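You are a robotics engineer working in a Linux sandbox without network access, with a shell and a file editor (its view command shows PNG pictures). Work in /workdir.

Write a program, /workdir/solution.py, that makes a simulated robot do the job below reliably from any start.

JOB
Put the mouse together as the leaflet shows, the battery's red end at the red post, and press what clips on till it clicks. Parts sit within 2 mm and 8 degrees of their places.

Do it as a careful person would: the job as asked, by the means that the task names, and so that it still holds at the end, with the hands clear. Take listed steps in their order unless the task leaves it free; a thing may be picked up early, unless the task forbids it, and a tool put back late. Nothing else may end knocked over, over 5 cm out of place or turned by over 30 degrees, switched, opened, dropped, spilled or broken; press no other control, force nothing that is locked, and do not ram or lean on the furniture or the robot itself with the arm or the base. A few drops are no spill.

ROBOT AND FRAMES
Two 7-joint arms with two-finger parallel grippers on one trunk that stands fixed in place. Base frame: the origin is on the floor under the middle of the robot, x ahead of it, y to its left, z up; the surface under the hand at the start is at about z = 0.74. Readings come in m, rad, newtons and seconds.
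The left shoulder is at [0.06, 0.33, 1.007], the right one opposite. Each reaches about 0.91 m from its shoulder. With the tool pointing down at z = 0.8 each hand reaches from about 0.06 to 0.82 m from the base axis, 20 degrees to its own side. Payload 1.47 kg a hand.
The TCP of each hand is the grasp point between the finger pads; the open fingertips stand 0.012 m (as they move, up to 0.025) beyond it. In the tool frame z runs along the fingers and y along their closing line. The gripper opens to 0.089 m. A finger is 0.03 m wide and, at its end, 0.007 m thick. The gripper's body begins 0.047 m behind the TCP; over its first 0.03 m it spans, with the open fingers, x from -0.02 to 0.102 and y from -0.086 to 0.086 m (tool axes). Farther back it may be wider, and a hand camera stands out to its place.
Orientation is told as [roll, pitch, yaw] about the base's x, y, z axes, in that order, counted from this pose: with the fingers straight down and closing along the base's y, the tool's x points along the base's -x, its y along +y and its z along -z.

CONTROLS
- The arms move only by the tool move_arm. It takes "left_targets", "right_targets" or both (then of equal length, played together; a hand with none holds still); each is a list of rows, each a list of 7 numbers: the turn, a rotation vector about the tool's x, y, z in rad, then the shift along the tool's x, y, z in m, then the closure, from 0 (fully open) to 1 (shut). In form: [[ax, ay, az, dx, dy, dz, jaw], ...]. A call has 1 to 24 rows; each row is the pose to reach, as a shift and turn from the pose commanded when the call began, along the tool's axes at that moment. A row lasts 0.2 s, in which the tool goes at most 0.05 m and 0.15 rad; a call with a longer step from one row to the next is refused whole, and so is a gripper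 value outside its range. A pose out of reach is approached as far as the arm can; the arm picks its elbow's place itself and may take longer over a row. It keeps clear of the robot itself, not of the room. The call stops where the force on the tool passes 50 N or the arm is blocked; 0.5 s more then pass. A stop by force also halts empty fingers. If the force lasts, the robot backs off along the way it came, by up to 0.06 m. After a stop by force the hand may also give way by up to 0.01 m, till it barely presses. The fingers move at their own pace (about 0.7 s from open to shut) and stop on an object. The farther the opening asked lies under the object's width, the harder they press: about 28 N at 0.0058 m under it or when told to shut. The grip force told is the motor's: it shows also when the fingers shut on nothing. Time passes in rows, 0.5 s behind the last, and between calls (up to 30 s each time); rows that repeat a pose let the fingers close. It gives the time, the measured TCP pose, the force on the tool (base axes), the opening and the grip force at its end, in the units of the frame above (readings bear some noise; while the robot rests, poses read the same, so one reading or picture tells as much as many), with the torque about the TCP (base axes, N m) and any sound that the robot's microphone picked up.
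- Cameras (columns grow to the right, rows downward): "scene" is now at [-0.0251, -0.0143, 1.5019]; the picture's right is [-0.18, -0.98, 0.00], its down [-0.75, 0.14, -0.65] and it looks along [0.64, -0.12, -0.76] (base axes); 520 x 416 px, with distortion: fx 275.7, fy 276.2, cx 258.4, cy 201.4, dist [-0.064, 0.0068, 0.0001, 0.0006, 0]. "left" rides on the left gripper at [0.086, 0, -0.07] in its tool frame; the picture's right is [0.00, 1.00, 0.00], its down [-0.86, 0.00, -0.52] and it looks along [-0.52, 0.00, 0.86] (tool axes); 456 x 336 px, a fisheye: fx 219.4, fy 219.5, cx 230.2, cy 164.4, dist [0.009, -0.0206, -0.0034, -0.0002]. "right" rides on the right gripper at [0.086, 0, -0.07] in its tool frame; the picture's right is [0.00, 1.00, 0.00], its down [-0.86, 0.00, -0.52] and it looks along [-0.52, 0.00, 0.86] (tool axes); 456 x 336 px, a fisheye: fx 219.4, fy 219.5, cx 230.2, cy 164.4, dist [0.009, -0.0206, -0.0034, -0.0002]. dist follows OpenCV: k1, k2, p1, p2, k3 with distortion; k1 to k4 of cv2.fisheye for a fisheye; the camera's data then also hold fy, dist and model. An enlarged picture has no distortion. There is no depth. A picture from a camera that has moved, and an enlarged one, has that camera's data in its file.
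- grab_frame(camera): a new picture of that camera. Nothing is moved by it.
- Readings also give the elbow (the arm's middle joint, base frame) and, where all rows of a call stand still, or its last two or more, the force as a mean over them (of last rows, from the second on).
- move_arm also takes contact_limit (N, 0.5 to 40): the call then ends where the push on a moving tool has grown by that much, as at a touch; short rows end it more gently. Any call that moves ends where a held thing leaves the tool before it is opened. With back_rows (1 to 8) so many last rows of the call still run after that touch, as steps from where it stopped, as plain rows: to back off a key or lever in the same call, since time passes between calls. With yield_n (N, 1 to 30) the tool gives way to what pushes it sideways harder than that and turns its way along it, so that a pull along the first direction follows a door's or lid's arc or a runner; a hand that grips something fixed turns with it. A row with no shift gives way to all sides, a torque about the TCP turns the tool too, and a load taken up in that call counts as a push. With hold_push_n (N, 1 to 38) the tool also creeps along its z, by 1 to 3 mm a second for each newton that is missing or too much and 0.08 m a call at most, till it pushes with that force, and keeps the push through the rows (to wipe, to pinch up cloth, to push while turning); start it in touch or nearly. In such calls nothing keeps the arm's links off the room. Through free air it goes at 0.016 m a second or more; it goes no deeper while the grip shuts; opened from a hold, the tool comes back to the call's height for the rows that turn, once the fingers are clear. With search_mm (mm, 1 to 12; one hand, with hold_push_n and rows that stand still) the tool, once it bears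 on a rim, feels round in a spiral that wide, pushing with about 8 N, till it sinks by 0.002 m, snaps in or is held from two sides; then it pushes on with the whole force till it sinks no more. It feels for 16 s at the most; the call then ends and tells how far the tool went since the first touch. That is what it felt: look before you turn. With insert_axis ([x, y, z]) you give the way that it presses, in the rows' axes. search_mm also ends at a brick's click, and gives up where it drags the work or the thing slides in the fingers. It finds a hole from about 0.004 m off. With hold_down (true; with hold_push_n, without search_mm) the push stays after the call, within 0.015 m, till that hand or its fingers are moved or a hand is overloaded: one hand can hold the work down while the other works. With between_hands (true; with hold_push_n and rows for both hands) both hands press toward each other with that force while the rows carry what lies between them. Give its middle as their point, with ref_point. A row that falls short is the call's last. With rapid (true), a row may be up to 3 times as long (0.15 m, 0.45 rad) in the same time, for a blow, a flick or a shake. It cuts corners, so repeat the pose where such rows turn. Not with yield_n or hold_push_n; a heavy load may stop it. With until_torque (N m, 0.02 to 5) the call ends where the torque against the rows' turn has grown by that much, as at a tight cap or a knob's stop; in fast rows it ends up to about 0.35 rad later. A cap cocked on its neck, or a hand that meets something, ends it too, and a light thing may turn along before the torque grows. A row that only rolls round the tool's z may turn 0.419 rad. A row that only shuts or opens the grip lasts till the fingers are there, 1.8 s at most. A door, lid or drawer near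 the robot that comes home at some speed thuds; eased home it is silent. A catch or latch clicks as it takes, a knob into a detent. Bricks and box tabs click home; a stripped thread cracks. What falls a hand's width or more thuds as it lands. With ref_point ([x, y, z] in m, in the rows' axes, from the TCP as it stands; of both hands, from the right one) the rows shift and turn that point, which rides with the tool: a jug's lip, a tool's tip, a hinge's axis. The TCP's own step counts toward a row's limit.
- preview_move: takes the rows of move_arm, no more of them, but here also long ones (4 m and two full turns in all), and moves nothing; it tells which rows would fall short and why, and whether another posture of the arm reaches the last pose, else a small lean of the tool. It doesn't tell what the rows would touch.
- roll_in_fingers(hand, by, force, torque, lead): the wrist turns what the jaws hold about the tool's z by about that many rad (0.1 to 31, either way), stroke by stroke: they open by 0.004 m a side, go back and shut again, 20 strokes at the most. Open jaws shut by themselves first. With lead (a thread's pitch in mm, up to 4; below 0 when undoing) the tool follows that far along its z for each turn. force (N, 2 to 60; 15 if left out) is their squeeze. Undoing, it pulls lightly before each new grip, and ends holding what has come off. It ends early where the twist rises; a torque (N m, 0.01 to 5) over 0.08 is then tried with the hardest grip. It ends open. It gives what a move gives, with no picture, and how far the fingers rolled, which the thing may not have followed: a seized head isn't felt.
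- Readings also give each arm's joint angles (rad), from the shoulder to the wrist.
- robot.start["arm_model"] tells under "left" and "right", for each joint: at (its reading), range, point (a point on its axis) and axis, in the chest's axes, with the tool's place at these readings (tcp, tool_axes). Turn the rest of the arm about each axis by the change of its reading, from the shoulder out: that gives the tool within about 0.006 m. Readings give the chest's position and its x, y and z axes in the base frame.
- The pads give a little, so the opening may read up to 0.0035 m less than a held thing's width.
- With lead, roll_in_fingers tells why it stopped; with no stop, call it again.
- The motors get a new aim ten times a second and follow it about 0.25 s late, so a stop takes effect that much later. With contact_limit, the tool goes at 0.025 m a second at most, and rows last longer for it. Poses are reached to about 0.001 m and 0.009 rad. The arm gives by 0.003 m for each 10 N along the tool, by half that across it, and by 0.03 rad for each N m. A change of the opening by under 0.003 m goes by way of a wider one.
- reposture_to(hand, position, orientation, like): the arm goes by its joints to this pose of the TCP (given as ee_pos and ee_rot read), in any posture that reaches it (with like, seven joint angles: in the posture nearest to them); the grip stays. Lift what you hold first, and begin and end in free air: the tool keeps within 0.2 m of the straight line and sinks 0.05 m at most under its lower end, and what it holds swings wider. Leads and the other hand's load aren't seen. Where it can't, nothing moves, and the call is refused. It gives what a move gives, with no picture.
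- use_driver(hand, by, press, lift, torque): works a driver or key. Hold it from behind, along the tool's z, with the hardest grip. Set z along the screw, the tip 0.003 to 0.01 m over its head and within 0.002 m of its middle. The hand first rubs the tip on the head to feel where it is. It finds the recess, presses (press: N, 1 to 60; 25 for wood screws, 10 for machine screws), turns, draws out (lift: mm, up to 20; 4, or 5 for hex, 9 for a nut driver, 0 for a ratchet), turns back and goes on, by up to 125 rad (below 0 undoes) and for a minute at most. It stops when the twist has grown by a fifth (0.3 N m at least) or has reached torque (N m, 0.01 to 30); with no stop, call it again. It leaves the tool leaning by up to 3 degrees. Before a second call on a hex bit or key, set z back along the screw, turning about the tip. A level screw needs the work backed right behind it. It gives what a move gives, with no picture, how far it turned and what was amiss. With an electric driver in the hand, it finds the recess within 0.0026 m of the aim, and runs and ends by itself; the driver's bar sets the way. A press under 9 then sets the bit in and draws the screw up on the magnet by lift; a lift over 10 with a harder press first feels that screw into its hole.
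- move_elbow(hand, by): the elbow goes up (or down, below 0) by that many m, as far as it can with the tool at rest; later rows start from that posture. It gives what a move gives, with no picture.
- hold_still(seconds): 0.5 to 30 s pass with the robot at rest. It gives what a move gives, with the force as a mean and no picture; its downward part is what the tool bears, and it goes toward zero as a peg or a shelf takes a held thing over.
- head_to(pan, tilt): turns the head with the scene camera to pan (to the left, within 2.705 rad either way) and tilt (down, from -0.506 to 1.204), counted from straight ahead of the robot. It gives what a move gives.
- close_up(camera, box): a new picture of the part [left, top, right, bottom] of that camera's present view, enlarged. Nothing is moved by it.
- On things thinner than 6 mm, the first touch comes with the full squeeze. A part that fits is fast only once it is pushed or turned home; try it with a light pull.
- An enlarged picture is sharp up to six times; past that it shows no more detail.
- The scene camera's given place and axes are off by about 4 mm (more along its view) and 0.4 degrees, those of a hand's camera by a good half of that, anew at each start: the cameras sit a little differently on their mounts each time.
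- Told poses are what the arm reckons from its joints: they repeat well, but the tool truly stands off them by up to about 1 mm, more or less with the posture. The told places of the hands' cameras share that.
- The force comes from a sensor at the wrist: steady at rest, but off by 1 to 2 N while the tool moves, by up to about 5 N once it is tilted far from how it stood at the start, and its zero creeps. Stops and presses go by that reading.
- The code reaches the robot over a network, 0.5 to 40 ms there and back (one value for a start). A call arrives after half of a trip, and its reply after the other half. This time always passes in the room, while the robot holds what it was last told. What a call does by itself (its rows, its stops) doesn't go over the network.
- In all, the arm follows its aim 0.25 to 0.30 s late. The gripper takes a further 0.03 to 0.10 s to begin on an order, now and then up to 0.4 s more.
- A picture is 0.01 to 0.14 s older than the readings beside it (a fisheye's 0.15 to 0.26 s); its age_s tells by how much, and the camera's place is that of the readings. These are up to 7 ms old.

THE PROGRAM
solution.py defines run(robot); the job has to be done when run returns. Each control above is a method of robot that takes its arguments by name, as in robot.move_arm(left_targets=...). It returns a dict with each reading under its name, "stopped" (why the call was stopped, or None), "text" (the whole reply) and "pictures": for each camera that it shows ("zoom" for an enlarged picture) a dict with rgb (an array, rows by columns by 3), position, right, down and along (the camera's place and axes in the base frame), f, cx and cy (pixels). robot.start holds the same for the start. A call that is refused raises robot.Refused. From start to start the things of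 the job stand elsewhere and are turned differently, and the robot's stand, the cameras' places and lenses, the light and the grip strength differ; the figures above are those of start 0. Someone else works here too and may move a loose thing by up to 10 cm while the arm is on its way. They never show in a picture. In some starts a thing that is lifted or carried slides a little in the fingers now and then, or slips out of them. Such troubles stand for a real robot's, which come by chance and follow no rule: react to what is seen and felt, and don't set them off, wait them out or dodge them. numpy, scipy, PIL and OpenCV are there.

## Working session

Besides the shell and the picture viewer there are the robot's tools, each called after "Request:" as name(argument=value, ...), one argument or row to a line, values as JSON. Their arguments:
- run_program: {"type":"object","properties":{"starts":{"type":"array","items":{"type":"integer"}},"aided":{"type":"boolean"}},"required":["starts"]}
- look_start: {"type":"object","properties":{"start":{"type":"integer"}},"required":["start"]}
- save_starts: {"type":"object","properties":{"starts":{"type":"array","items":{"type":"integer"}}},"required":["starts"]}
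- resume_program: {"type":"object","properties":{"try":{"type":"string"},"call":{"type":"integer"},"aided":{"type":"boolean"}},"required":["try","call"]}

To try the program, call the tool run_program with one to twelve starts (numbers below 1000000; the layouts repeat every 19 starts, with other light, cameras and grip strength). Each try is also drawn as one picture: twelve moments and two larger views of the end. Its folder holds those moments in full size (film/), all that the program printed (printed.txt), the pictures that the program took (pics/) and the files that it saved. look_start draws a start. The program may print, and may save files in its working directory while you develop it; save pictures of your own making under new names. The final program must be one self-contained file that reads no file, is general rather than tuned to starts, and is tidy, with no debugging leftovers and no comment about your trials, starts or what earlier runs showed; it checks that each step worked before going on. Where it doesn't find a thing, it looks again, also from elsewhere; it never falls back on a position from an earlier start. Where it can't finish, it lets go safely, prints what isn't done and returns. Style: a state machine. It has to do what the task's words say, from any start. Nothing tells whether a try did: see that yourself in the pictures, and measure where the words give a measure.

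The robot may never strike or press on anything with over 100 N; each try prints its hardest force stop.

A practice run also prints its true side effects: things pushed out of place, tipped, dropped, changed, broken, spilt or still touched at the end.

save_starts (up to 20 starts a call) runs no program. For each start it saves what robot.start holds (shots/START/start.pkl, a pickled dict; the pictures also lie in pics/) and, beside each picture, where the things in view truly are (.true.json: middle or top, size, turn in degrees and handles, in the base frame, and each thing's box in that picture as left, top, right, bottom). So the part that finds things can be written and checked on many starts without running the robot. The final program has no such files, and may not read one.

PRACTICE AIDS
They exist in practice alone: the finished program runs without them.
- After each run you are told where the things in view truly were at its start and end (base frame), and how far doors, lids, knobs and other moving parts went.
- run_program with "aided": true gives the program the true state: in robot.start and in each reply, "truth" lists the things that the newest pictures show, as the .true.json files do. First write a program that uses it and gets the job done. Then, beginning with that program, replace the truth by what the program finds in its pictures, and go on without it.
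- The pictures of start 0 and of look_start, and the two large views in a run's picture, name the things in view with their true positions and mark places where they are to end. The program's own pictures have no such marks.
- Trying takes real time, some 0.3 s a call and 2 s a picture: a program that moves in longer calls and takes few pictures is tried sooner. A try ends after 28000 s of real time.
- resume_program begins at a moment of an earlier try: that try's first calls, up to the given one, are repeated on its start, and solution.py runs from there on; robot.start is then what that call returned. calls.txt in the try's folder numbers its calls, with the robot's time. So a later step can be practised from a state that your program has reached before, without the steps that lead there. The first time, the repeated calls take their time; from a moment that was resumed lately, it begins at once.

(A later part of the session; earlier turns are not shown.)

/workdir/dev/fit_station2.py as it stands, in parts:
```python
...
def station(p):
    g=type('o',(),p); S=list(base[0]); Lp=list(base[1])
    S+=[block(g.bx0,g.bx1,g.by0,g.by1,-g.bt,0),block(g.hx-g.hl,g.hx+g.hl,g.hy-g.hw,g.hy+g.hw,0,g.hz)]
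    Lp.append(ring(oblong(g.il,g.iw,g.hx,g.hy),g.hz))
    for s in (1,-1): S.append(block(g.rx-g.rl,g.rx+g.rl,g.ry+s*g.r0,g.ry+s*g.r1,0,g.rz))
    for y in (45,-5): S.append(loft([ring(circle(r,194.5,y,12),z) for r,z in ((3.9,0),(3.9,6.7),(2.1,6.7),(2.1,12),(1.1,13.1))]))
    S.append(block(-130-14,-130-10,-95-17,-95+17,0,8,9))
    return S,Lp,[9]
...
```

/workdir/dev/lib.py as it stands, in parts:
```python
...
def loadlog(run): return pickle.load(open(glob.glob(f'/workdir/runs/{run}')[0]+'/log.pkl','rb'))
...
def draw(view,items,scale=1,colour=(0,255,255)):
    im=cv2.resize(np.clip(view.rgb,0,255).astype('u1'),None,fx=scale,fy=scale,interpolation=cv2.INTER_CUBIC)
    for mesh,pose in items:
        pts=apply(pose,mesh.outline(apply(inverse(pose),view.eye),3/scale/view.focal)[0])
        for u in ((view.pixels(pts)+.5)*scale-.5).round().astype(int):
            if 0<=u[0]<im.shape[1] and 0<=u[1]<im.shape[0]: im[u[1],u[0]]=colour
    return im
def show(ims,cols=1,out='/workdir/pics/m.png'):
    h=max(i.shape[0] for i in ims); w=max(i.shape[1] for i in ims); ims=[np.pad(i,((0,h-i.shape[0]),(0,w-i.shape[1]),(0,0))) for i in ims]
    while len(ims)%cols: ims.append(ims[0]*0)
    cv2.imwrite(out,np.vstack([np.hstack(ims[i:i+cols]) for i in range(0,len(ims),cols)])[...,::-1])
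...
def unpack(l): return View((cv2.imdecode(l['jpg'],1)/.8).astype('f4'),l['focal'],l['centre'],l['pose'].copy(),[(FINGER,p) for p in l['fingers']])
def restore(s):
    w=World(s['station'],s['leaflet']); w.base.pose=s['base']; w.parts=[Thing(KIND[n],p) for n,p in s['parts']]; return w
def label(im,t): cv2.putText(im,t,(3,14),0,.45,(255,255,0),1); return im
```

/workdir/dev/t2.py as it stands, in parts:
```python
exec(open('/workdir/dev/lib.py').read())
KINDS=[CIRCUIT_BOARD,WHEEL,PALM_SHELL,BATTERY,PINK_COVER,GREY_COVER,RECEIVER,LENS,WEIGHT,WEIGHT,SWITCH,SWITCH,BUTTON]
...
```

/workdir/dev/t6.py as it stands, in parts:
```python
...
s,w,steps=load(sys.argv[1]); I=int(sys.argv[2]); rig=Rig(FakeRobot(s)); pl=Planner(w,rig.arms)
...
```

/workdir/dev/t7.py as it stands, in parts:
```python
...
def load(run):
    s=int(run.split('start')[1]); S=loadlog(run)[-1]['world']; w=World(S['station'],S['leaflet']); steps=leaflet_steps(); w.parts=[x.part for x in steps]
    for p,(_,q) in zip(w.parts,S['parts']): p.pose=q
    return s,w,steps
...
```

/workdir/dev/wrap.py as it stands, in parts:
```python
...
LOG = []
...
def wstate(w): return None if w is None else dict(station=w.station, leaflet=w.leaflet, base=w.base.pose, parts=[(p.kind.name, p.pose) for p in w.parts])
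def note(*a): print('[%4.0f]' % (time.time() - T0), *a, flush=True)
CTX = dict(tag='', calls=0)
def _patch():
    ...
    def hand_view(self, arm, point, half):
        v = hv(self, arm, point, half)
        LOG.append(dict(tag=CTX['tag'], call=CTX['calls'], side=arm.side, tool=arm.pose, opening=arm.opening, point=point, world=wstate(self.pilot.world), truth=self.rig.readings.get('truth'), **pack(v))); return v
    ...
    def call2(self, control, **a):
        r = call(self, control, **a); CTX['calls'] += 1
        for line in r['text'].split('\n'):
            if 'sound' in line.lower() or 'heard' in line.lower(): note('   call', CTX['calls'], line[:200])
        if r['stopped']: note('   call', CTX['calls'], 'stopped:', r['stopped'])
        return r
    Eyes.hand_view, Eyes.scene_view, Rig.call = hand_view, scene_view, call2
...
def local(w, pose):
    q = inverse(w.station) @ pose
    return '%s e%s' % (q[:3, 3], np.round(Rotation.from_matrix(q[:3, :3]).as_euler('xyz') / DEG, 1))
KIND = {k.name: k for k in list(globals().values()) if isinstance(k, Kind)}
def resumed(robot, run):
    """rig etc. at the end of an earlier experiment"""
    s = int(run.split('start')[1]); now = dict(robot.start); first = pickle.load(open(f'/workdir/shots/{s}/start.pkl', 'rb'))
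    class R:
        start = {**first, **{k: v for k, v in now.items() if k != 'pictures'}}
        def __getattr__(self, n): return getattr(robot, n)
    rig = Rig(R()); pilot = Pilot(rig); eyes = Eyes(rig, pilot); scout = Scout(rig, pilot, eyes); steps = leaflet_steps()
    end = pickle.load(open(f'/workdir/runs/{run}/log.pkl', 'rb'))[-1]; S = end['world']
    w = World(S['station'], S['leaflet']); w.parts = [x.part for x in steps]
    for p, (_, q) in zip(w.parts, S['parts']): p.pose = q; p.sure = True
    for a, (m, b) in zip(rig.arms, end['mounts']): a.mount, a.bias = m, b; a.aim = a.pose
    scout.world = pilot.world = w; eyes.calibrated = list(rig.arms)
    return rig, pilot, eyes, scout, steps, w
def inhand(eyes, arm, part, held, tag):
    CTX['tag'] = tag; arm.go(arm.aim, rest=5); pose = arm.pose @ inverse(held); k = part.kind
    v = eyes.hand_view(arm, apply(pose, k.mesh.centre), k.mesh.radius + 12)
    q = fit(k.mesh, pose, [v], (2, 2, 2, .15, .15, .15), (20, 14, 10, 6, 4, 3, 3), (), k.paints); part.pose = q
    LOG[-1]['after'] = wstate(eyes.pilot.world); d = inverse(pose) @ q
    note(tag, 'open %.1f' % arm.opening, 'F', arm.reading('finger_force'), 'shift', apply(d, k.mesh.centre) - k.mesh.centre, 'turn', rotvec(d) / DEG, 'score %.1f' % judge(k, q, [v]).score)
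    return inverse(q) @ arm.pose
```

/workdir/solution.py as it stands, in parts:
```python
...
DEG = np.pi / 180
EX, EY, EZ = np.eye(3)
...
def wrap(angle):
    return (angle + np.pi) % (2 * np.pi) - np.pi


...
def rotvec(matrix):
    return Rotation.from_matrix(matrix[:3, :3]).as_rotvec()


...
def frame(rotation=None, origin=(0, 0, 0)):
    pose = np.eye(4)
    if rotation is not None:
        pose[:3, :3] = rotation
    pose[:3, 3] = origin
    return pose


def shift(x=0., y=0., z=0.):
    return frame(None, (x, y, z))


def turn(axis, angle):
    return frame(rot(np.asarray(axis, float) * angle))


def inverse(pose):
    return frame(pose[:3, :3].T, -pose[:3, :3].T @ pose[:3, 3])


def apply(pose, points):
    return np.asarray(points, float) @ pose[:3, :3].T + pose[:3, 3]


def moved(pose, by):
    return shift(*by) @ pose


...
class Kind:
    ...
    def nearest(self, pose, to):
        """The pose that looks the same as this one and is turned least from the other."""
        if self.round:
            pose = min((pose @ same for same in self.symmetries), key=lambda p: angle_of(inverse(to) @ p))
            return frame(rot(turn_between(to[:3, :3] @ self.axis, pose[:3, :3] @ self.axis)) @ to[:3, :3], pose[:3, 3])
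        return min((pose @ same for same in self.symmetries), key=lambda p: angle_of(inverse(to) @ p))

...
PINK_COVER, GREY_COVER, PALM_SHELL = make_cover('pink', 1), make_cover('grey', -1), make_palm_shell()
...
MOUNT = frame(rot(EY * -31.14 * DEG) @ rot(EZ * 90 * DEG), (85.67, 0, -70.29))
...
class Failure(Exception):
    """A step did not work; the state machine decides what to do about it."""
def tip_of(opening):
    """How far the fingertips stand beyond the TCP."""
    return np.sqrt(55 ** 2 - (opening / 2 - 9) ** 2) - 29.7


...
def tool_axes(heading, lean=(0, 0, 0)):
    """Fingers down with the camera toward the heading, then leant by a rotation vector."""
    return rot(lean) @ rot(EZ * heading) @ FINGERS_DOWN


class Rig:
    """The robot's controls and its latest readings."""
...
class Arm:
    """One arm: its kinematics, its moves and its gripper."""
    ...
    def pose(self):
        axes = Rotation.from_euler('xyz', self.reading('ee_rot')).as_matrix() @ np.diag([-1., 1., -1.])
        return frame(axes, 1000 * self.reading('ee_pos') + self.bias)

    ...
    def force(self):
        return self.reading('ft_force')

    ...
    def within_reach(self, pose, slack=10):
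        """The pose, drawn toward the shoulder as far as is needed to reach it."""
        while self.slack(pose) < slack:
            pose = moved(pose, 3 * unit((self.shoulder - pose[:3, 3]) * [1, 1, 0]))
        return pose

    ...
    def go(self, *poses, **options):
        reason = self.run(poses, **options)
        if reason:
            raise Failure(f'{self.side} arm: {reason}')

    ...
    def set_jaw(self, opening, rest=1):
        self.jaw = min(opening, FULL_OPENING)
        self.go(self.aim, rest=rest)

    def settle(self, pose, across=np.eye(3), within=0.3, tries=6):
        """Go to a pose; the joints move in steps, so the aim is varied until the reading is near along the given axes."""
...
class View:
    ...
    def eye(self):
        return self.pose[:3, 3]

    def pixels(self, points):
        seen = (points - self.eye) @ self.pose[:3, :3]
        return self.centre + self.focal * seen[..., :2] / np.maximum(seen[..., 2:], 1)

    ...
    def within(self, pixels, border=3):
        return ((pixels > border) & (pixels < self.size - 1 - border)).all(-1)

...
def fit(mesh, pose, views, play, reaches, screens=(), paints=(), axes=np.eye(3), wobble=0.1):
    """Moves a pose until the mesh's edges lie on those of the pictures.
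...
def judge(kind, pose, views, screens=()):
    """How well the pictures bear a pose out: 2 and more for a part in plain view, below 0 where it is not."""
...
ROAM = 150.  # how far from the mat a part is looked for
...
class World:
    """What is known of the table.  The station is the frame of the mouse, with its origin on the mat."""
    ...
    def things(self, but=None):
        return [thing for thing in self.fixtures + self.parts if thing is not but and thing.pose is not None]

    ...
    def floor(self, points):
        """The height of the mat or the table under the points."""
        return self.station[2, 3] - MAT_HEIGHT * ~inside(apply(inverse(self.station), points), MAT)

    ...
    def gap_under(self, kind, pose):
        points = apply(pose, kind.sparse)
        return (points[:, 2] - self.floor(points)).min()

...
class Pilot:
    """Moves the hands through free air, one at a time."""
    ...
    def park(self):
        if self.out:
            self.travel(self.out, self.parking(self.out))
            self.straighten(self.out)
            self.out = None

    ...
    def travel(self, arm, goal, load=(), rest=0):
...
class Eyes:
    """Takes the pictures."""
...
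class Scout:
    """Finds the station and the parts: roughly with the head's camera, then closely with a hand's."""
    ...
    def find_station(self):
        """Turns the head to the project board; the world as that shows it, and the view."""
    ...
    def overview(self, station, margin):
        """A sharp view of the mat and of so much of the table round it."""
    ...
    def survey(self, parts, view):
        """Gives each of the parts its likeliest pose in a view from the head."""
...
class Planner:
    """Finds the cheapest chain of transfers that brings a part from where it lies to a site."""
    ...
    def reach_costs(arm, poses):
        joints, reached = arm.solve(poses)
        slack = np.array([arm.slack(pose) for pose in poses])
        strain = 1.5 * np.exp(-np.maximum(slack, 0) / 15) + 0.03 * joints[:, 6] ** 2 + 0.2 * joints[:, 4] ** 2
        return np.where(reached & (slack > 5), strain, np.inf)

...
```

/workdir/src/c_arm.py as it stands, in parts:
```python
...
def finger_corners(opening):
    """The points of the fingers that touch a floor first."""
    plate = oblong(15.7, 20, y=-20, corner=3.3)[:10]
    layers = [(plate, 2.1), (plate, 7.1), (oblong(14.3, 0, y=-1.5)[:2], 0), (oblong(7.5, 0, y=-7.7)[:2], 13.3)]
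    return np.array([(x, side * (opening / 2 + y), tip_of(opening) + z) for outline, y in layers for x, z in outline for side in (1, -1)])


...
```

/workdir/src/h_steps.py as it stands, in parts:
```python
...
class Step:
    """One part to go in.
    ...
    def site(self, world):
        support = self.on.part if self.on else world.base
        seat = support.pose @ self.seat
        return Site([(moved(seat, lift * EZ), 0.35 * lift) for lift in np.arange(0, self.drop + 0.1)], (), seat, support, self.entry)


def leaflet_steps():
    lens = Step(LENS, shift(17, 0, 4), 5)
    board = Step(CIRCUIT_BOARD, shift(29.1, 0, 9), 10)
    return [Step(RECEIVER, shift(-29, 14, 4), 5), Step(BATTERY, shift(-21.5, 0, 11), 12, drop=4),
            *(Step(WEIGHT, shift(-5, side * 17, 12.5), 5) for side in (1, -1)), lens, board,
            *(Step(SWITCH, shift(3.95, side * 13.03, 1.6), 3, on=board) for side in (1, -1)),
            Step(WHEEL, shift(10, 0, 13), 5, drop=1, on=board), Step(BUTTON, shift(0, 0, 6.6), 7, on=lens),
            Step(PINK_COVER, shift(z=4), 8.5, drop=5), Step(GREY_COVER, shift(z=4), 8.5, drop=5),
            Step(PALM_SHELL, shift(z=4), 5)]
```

```bash
cd /workdir
git mv 2>/dev/null; mv src/h_steps.py src/i_job.py
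cat > src/h_hands.py <<'E'


# ---------------------------------------------------------------- taking and placing

SQUEEZE = 6.5  # how far under a part's width the fingers are told to shut
HOVER = 30.

Load = collections.namedtuple('Load', 'arm part held width')


class Hands:
    """Takes parts, carries them, lets them go and presses on them."""

    def __init__(self, rig, pilot, eyes):
        self.rig, self.pilot, self.eyes, self.load = rig, pilot, eyes, None

    def sight(self, arm, thing, pose, play, axes=np.eye(3), point=None, half=None):
        """Corrects a pose that is nearly known by one picture from where the hand is."""
        kind, screens = thing.kind, self.pilot.world.screens(thing)
        point = apply(pose, kind.mesh.centre) if point is None else point
        view = self.eyes.hand_view(arm, point, half or kind.mesh.radius + 10)
        guesses = [judge(kind, fit(kind.mesh, pose, [view], play, reaches, screens, kind.paints, axes), [view], screens)
                   for reaches in ((6, 4, 3, 3), (20, 14, 10, 6, 4, 3, 3))]
        return guesses[guesses[1].score > guesses[0].score + 0.3]

    def take(self, part, transfer):
        arm, kind, world = transfer.arm, part.kind, self.pilot.world
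        goal = transfer.source @ transfer.held
        standoff = max(tip_of(transfer.width) - apply(inverse(transfer.held), kind.mesh.hull)[:, 2].min(), 5) + 3
        arm.jaw = transfer.width + 2 * transfer.gaps[0]
        self.pilot.travel(arm, arm.within_reach(moved(goal @ shift(z=-standoff - HOVER / 2), HOVER / 2 * EZ), 4), rest=5)
        seen = self.sight(arm, part, transfer.source, (1, 1, 0.2, 0.003, 0.003, 0.03))
        if seen.score < 0:
            raise Failure(f'the {kind.name} is not where it was seen')
        part.pose, goal = seen.pose, seen.pose @ transfer.held
        arm.go(goal @ shift(z=-standoff - 4), stride=8)
        arm.run([goal], stride=2.5, rest=1, contact_limit=4.)
        if np.linalg.norm(goal[:3, 3] - arm.pose[:3, 3]) > 1.5:
            raise Failure(f'the fingers met something on their way to the {kind.name}')
        corners = apply(goal, finger_corners(transfer.width))
        if (corners[:, 2] - world.floor(corners)).min() < 0.6:
            arm.run([moved(goal, -1.2 * EZ)], stride=0.6, contact_limit=2.)
        else:
            arm.settle(goal, goal[:3, [0, 2]].T, 0.45, 4)
        arm.jaw = max(transfer.width - SQUEEZE, 0)
        stopped = arm.run([arm.aim], rest=2)
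        if stopped or not transfer.width - 3.5 < arm.opening < transfer.width + 1.5:
            raise Failure(f'the fingers shut to {arm.opening:.1f} mm on the {kind.name}, not to {transfer.width:.1f} mm')
        slip = (inverse(goal) @ arm.pose)[:3, 3]
        self.load, part.pose = Load(arm, part, transfer.held @ shift(slip[0], 0, slip[2]), arm.opening), None
        arm.go(moved(arm.aim, 8 * EZ), stride=4)
        arm.go(arm.within_reach(moved(arm.aim, HOVER * EZ), 4), stride=15)

    def carry(self, target, site):
        """Brings the load over its target and looks at both; the target as it then appears."""
        (arm, part, held, width), world = self.load, self.pilot.world
        hull = apply(inverse(held), part.kind.mesh.hull)
        hover = arm.within_reach(moved(target @ held, (site.entry + HOVER) * EZ), 4)
        self.pilot.travel(arm, hover, load=[(hull.min(0), hull.max(0))], rest=5)
        if arm.opening < width - 2:
            raise Failure(f'the {part.kind.name} has slipped out of the fingers')
        seen = self.sight(arm, part, arm.pose @ inverse(held), (0.4, 0.2, 0.6, 0.01, 0.05, 0.01), arm.pose[:3, :3])
        if seen.score < 0:
            raise Failure(f'the {part.kind.name} does not sit in the fingers as it should')
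        self.load = self.load._replace(held=inverse(seen.pose) @ arm.pose)
        if site.support is None:
            return target
        part.pose = seen.pose
        support = self.sight(arm, site.support, site.support.pose, (0.7, 0.7, 0.2, 1e-3, 1e-3, 0.004),
                             point=apply(target, part.kind.mesh.centre), half=40)
        part.pose = None
        return support.pose @ inverse(site.support.pose) @ target

    def lower(self, target, site):
        """Lowers the load on to its target; by how much it stays above that."""
        arm, part, held, _ = self.load
        goal, lift = target @ held, target[2, 3] - site.rest[2, 3]
        arm.go(moved(goal, (max(site.entry - lift, 0) + 3) * EZ), stride=8, rest=1)
        bottom = moved(goal, -0.8 * EZ) if lift < 0.5 else goal
        for _ in range(3):
            stopped = arm.run([bottom], stride=1, rest=1, contact_limit=4.)
            left = arm.pose[2, 3] - goal[2, 3]
            if not stopped or left < 0.6 or left + lift > site.entry - 0.3:
                break
        return left

    def release(self, gap):
        """Opens the fingers a little and draws them back."""
        arm, part, held, width = self.load
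        part.pose, part.sure, self.load = arm.pose @ inverse(held), False, None
        arm.aim = moved(arm.aim, np.clip(arm.force[2] * 0.3 - 0.2, 0, 3) * EZ) if False else arm.aim
        arm.set_jaw(width + 0.5 + 2 * gap, rest=3)
        self.withdraw(arm)

    def withdraw(self, arm):
        start = arm.aim
        arm.go(start @ shift(z=-10), stride=4)
        arm.go(arm.within_reach(moved(start @ shift(z=-HOVER), HOVER / 2 * EZ), 4), stride=12, rest=5)

    def press(self, part, spot, force):
        """Presses down on a part with shut fingers, whose tips have this frame on the mat; the replies' words."""
        points = apply(inverse(spot) @ part.pose, part.kind.cloud)
        top = points[(np.abs(points[:, :2]) < [13, 7.1]).all(1), 2].max()
        poses = [spot @ frame(tool_axes(heading), (0, 0, top + tip_of(0))) for heading in (0, np.pi)]
        costs = np.array([Planner.reach_costs(arm, poses) + 0.5 * (arm is not self.pilot.out) for arm in self.rig.arms])
        a, k = np.unravel_index(costs.argmin(), costs.shape)
        arm, goal = self.rig.arms[a], poses[k]
        arm.jaw = 0
        self.pilot.travel(arm, moved(goal, HOVER * EZ))
        arm.go(moved(goal, 3 * EZ), stride=10, rest=1)
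        arm.run([moved(goal, -8 * EZ)], stride=1, contact_limit=3.)
        arm.run([arm.aim], rest=14, hold_push_n=force)
        self.withdraw(arm)
E
cat >> src/i_job.py <<'E'


class Assembly:
    """The state machine: each state is a method that returns the next state."""

    TRIES = 8

    def __init__(self, robot):
        self.rig = Rig(robot)
        self.pilot = Pilot(self.rig)
        self.eyes = Eyes(self.rig, self.pilot)
        self.scout, self.hands = Scout(self.rig, self.pilot, self.eyes), Hands(self.rig, self.pilot, self.eyes)
        self.steps, self.done, self.failures = leaflet_steps(), 0, 0
        self.world = self.planner = self.transfer = self.target = None

    @property
    def step(self):
        return self.steps[self.done]

    def run(self, state=None):
        state = state or self.get_ready
        while state:
            try:
                state = state()
            except Failure as failure:
                print(f'{state.__name__}: {failure}')
                self.failures += 1
                state = self.recover if self.failures < self.TRIES else self.give_up

    def nearest_arm(self, point):
        return min(self.rig.arms, key=lambda arm: np.linalg.norm(point - arm.shoulder) - 40 * (arm is self.pilot.out))

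    def get_ready(self):
        self.pilot.start()
        view = self.scout.find_station()
        self.world = self.scout.world
        self.world.parts, self.planner = [step.part for step in self.steps], Planner(self.world, self.rig.arms)
        self.scout.survey(self.world.parts, view)
        return self.calibrate

    def calibrate(self):
        for arm in sorted(self.rig.arms, key=lambda arm: np.linalg.norm(self.world.base.middle - arm.shoulder)):
            if arm not in self.eyes.calibrated:
                self.eyes.calibrate(arm)
        return self.next_step

    def next_step(self):
        self.failures = 0
        return self.locate if self.done < len(self.steps) else self.finish

    def find(self):
        self.pilot.park()
        self.scout.survey([self.step.part], self.scout.overview(self.world.station, ROAM))
        if self.step.part.pose is None:
            raise Failure(f'the {self.step.part.kind.name} is not to be seen')
        return self.locate

    def locate(self):
        part = self.step.part
        if part.pose is None:
            return self.find
        if not self.scout.locate(part, self.nearest_arm(part.middle)):
            part.pose = None
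            raise Failure(f'the {part.kind.name} is not where it was thought to be')
        return self.plan

    def plan(self):
        part = self.step.part
        self.site = self.step.site(self.world)
        transfers = self.planner.transfers(part, [self.site])
        if not transfers:
            raise Failure(f'no way is found to take the {part.kind.name} to its seat')
        self.transfer = transfers[0]
        return self.take

    def take(self):
        self.hands.take(self.step.part, self.transfer)
        return self.carry

    def carry(self):
        self.target = self.hands.carry(self.transfer.target, self.transfer.site)
        return self.place

    def place(self):
        left = self.hands.lower(self.target, self.transfer.site)
        if left > 1.2:
            raise Failure(f'the {self.step.part.kind.name} stays {left:.1f} mm above its place')
        self.hands.release(self.transfer.gaps[1])
        return self.check if self.transfer.site is self.site else self.locate

    def check(self):
        step, part = self.step, self.step.part
        seen = self.hands.sight(self.pilot.out, part, part.kind.nearest(self.site.rest, part.pose), (1, 1, 1, 0.03, 0.03, 0.03))
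        self.seen = seen
        part.pose = self.site.rest
        if step.press is not None:
            self.hands.press(part, self.world.base.pose @ step.press, 20.)
            self.hands.sight(self.pilot.out, part, self.site.rest, (1, 1, 1, 0.03, 0.03, 0.03))
        self.done += 1
        return self.next_step

    def recover(self):
        return None

    def give_up(self):
        return None

    def finish(self):
        self.pilot.park()
        print('The mouse is put together.')
E
python - <<'E'
p='/workdir/src/i_job.py'; s=open(p).read()
s=s.replace("Step(PINK_COVER, shift(z=4), 8.5, drop=5), Step(GREY_COVER, shift(z=4), 8.5, drop=5),","*(Step(cover, shift(z=4), 8.5, drop=5, press=shift(21.6, side * 27.4) @ turn(EZ, 90 * DEG))\n              for cover, side in ((PINK_COVER, 1), (GREY_COVER, -1))),")
s=s.replace("Step(PALM_SHELL, shift(z=4), 5)]","Step(PALM_SHELL, shift(z=4), 5, press=shift(-18) @ turn(EZ, 90 * DEG))]")
open(p,'w').write(s)
p='/workdir/dev/wrap.py'; s=open(p).read()
s=s[:s.index("KIND = {k.name")]
s=s.replace("""            if 'sound' in line.lower() or 'heard' in line.lower():""","""            if any(x in line.lower() for x in ('sound', 'heard', 'click', 'microph', 'thud')):""")
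s=s.replace("        if r['stopped']: note('   call', CTX['calls'], 'stopped:', r['stopped'])\n","        if r['stopped'] and 'changed by as much' not in r['stopped']: note('   call', CTX['calls'], 'stopped:', r['stopped'])\n")
s+='''KIND = {k.name: k for k in list(globals().values()) if isinstance(k, Kind)}
SNAPS = {}
def snapshot(m, state):
    if m.world is None or m.hands.load: return
    SNAPS[CTX['calls']] = dict(state=state, world=wstate(m.world), sure=[p.sure for p in m.world.parts], done=m.done, arms=[(a.mount, a.bias, a.aim, a.jaw) for a in m.rig.arms],
        out=m.pilot.out and m.pilot.out.side, gains=dict(m.eyes.gains), fix=m.eyes.scene_fix, cal=[a.side for a in m.eyes.calibrated])
def resumed(robot, run, call):
    s = int(run.split('start')[1]); now = dict(robot.start); first = pickle.load(open(f'/workdir/shots/{s % 19}/start.pkl', 'rb'))
    D = pickle.load(open(f'/workdir/runs/{run}/snaps.pkl', 'rb')); S = D[call]; CTX['calls'] = call; SNAPS.update({k: v for k, v in D.items() if k == 'start' or k < call})
    class R:
        start = {**D['start'], **{k: v for k, v in now.items() if k not in ('pictures', 'chest position', 'chest axes', 'arm_model')}}
        def __getattr__(self, n): return getattr(robot, n)
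    m = Assembly(R()); w = World(S['world']['station'], S['world']['leaflet']); w.parts = [x.part for x in m.steps]
    for p, (_, q), sure in zip(w.parts, S['world']['parts'], S['sure']): p.pose = q; p.sure = sure
    for a, v in zip(m.rig.arms, S['arms']): a.mount, a.bias, a.aim, a.jaw = v
    m.world = m.scout.world = m.pilot.world = w; m.planner = Planner(w, m.rig.arms); m.done = S['done']; side = {a.side: a for a in m.rig.arms}
    m.pilot.out = side.get(S['out']); m.eyes.gains, m.eyes.scene_fix, m.eyes.calibrated = S['gains'], S['fix'], [side[x] for x in S['cal']]
    return m, getattr(m, S['state'])
def say(t, m):
    a, b = t.source @ t.held, t.target @ t.held
    return '%s>%s c%.1f w%.1f lean %.0f/%.0f gaps %s lift %.0f' % (t.arm.side[0], 'SEAT' if t.site.entry else ('rim' if t.site.support else 'mat') + str(np.round(-t.target[2, :3], 1)), t.cost, t.width, np.arccos(min(1, -a[2, 2])) / DEG, np.arccos(min(1, -b[2, 2])) / DEG, t.gaps, t.target[2, 3] - t.site.rest[2, 3])
def _patch2():
    def state(name):
        f = getattr(Assembly, name)
        @functools.wraps(f)
        def g(m):
            CTX['tag'] = '%d %s' % (m.done, name); n = len(LOG); c = CTX['calls']
            if name in ('next_step', 'locate', 'find', 'recover'): snapshot(m, name)
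            if name == 'next_step': note('=== step', m.done, m.step.part.kind.name if m.done < 13 else '', 'call', c); save_log()
            if name == 'next_step' and m.done >= CTX.get('stop', 99): return None
            nxt = f(m)
            if name == 'locate' and m.done < 13 and m.step.part.pose is not None:
                p = m.step.part; note('  located', len(LOG) - n, local(m.world, p.pose), 'gap %.2f' % m.world.gap_under(p.kind, p.pose))
                for l in LOG[n:]: l['after'] = wstate(m.world)
            if name == 'plan' and m.transfer: note('  plan', say(m.transfer, m))
            if name == 'calibrate':
                for a in m.rig.arms: d = inverse(MOUNT) @ a.mount; note('cal', a.side, d[:3, 3], rotvec(d) / DEG, a.bias, m.world.station[:3, 3], rotvec(m.world.station) / DEG)
            return nxt
        setattr(Assembly, name, g)
    for name in ('get_ready', 'calibrate', 'next_step', 'find', 'locate', 'plan', 'take', 'carry', 'place', 'check', 'press', 'recover', 'give_up', 'finish'):
        if hasattr(Assembly, name): state(name)
    sight, run, shut = Hands.sight, Arm.run, None
    def sight2(self, arm, thing, pose, *a, **k):
        g = sight(self, arm, thing, pose, *a, **k); c = thing.kind.mesh.centre; w = self.pilot.world
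        R = arm.pose[:3, :3] if self.load and thing is self.load.part else w.station[:3, :3]
        note('    sight', CTX['tag'], thing.kind.name, 'score %.1f' % g.score, 'shift', (apply(g.pose, c) - apply(pose, c)) @ R, 'turn', rotvec(g.pose @ inverse(pose)) @ R / DEG, 'open %.1f' % arm.opening)
        LOG[-1]['fit'] = (thing.kind.name, g.pose); LOG[-1]['prior'] = pose; return g
    def run2(self, poses, *a, **k):
        r = run(self, poses, *a, **k)
        if ('contact_limit' in k or 'hold_push_n' in k):
            R = CTX['m'].world.station[:3, :3]; note('      touch' if r else '      free ', CTX['calls'], 'miss', (self.pose[:3, 3] - poses[-1][:3, 3]) @ R, 'F', self.force @ R, k.get('hold_push_n', ''))
        return r
    Hands.sight, Arm.run = sight2, run2
_patch2()
def save_log():
    pickle.dump(LOG, open('log.pkl', 'wb')); pickle.dump(SNAPS, open('snaps.pkl', 'wb'))
def run(robot):
    try:
        if RESUME: m, state = resumed(robot, *RESUME)
        else: m, state = Assembly(robot), None; SNAPS['start'] = dict(robot.start)
        CTX['m'] = m; m.run(state)
        LOG.append(dict(tag='end', world=wstate(m.world)))
    except Exception: traceback.print_exc()
    save_log(); note('end')
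RESUME = None
'''
open(p,'w').write(s)
E
cat > dev/go.sh <<'E'
#!/bin/bash
# usage: dev/go.sh ["python statements"]  -> solution.py with the dev wrapper
cd /workdir; (cat src/*.py dev/wrap.py; echo "$1") > solution.py; python -m py_compile solution.py && echo built
E
chmod +x dev/go.sh
cat > dev/ov.py <<'E'
# usage: ov.py RUN cols size [tag substrings or indices]
exec(open('/workdir/dev/lib.py').read())
L=loadlog(sys.argv[1]); cols=int(sys.argv[2]); size=int(sys.argv[3]); ims=[]; args=[a for a in sys.argv[4:] if a!='raw']
for i,l in enumerate(L):
    if 'jpg' not in l or not any((a.isdigit() and int(a)==i) or (not a.isdigit() and (' '+l['tag']).find(' '+a)>=0) for a in args): continue
    v=unpack(l)
    if 'fit' in l: items=[(KIND[l['fit'][0]].mesh,l['fit'][1])]
    else:
        w=restore(l.get('after') or next((m for m in L[i:] if m['tag']!=l['tag']),l)['world']); items=[(t.kind.mesh,t.pose) for t in w.things() if v.within(v.pixels(t.middle),-50)]
    ims.append(label(draw(v,[] if 'raw' in sys.argv else items,size/v.rgb.shape[1]),'%d %s'%(i,l['tag'])))
show(ims,cols)
E
dev/go.sh
```

```text
built
```

Request:
run_program(
  starts=[0],
  aided=true,
)

```text
start 0: the program ran to its end; ended at 120 s after 57 calls; force stops 0; side effects: none; picture: runs/020_start0/film.png
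truly, at the start (base frame, m): blue receiver middle [0.618, 0.169, 0.759], turned -79.0 degrees; brass weight middle [0.776, 0.12, 0.759], turned 107.0 degrees; brass weight middle [0.683, 0.186, 0.759], turned 17.0 degrees; yellow lens middle [0.464, -0.149, 0.747], turned -3.0 degrees; mouse circuit board middle [0.572, 0.032, 0.767], turned -90.0 degrees; grey scroll wheel middle [0.732, -0.223, 0.764], turned -90.0 degrees; mouse battery middle [0.735, 0.197, 0.758], turned -128.0 degrees; white speed button middle [0.677, -0.262, 0.763], turned 165.0 degrees; pink button cover middle [0.553, -0.232, 0.761], turned 109.0 degrees; grey button cover middle [0.583, -0.065, 0.761], turned 161.0 degrees; pink palm shell middle [0.565, -0.339, 0.768], turned -156.0 degrees; blue t-shirt middle [0.569, 0.364, 0.773], its own corners (two of the hem, then the upper outer ends) [[0.689, 0.327, 0.746], [0.576, 0.426, 0.746], [0.557, 0.4, 0.745], [0.613, 0.289, 0.745]], the middle of its top edge [0.505, 0.388, 0.749], 20% lying open; green t-shirt middle [0.57, -0.572, 0.773], its own corners (two of the hem, then the upper outer ends) [[0.689, -0.609, 0.746], [0.577, -0.51, 0.746], [0.557, -0.536, 0.745], [0.613, -0.647, 0.745]], the middle of its top edge [0.505, -0.548, 0.749], 20% lying open; cream basket middle [0.582, 0.37, 0.77], turned -90.0 degrees; green project board middle [0.637, -0.098, 0.753], turned -90.0 degrees; yellow basket middle [0.582, -0.566, 0.77], turned -90.0 degrees
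truly, at the end (base frame, m): blue receiver middle [0.618, 0.169, 0.759], turned -79.0 degrees; brass weight middle [0.683, 0.186, 0.759], turned 17.0 degrees; yellow lens middle [0.464, -0.149, 0.747], turned -3.0 degrees; mouse circuit board middle [0.572, 0.032, 0.767], turned -90.0 degrees; grey scroll wheel middle [0.732, -0.223, 0.764], turned -90.0 degrees; mouse battery middle [0.735, 0.197, 0.758], turned -128.0 degrees; white speed button middle [0.677, -0.262, 0.763], turned 165.0 degrees; pink button cover middle [0.553, -0.232, 0.761], turned 109.0 degrees; grey button cover middle [0.583, -0.065, 0.761], turned 161.0 degrees; pink palm shell middle [0.565, -0.339, 0.768], turned -156.0 degrees; blue t-shirt middle [0.569, 0.364, 0.773], its own corners (two of the hem, then the upper outer ends) [[0.689, 0.327, 0.746], [0.576, 0.426, 0.746], [0.557, 0.4, 0.745], [0.613, 0.289, 0.745]], the middle of its top edge [0.505, 0.388, 0.749], 20% lying open; cream basket middle [0.582, 0.37, 0.77], turned -90.0 degrees; green project board middle [0.637, -0.098, 0.753], turned -90.0 degrees; black mouse base middle [0.667, -0.098, 0.761], turned -90.0 degrees; green t-shirt middle [0.57, -0.572, 0.773], its own corners (two of the hem, then the upper outer ends) [[0.689, -0.609, 0.746], [0.577, -0.51, 0.746], [0.557, -0.536, 0.745], [0.613, -0.647, 0.745]], the middle of its top edge [0.505, -0.548, 0.749], 20% lying open; yellow basket middle [0.582, -0.566, 0.77], turned -90.0 degrees
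[  69] cal left [ 0.79  0.91 -3.1 ] [ 0.04  0.19 -0.02] [-0.36  0.35  0.17] [666.7  -97.16 751.32] [ -0.     0.   -89.66]
[  69] cal right [ 1.1  -0.11 -0.15] [-0.37 -0.08 -0.35] [0. 0. 0.] [666.7  -97.16 751.32] [ -0.     0.   -89.66]
[  69] === step 0 receiver call 50
[  76]   located 2 [-267.2   -47.7     0.29] e[   0.    -0.  -169.4] gap 0.29
[  77]   plan l>SEAT c4.0 w14.0 lean 10/10 gaps [3.0, 3.0] lift 0
Traceback (most recent call last):
  File "solution.py", line 2086, in run
    CTX['m'] = m; m.run(state)
                  ~~~~~^^^^^^^
  File "solution.py", line 1909, in run
    state = state()
  File "solution.py", line 2056, in g
    nxt = f(m)
  File "solution.py", line 1962, in take
    self.hands.take(self.step.part, self.transfer)
    ~~~~~~~~~~~~~~~^^^^^^^^^^^^^^^^^^^^^^^^^^^^^^^
  File "solution.py", line 1774, in take
    seen = self.sight(arm, part, transfer.source, (1, 1, 0.2, 0.003, 0.003, 0.03))
  File "solution.py", line 2069, in sight2
    g = sight(self, arm, thing, pose, *a, **k); c = thing.kind.mesh.centre; w = self.pilot.world
  File "solution.py", line 1766, in sight
    return guesses[guesses[1].score > guesses[0].score + 0.3]
           ~~~~~~~^^^^^^^^^^^^^^^^^^^^^^^^^^^^^^^^^^^^^^^^^^^
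TypeError: list indices must be integers or slices, not numpy.bool
[  81] end
```

```bash
cd /workdir; ls; wc -l src/*.py dev/*.py
```

```text
__pycache__
dev
pics
runs
shots
solution.py
src
start0
tools_truth.py
   252 src/a_geometry.py
   212 src/b_models.py
   237 src/c_arm.py
   296 src/d_vision.py
   240 src/e_world.py
   283 src/f_looking.py
   222 src/g_planner.py
   113 src/h_hands.py
   140 src/i_job.py
     9 dev/an7.py
    21 dev/an_furn.py
    12 dev/canvas.py
    12 dev/e1.py
    21 dev/e10.py
    29 dev/e11.py
    13 dev/e12.py
    15 dev/e13.py
    24 dev/e14.py
    20 dev/e2.py
    19 dev/e3.py
    17 dev/e4.py
    14 dev/e5.py
    22 dev/e6.py
    17 dev/e7.py
    35 dev/e8.py
    27 dev/e9.py
    26 dev/fit_base.py
    31 dev/fit_cover.py
    32 dev/fit_misc.py
    42 dev/fit_parts.py
    58 dev/fit_shell.py
    17 dev/fit_station.py
    32 dev/fit_station2.py
   219 dev/geom_old.py
    30 dev/lib.py
    14 dev/lm.py
    13 dev/mont.py
    11 dev/ov.py
    14 dev/rect.py
    15 dev/t0.py
     8 dev/t1.py
    25 dev/t2.py
    11 dev/t3.py
    15 dev/t4.py
    40 dev/t5.py
    16 dev/t6.py
    22 dev/t7.py
    97 dev/vis0.py
    95 dev/wrap.py
   118 dev/xlib.py
  3323 total
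```

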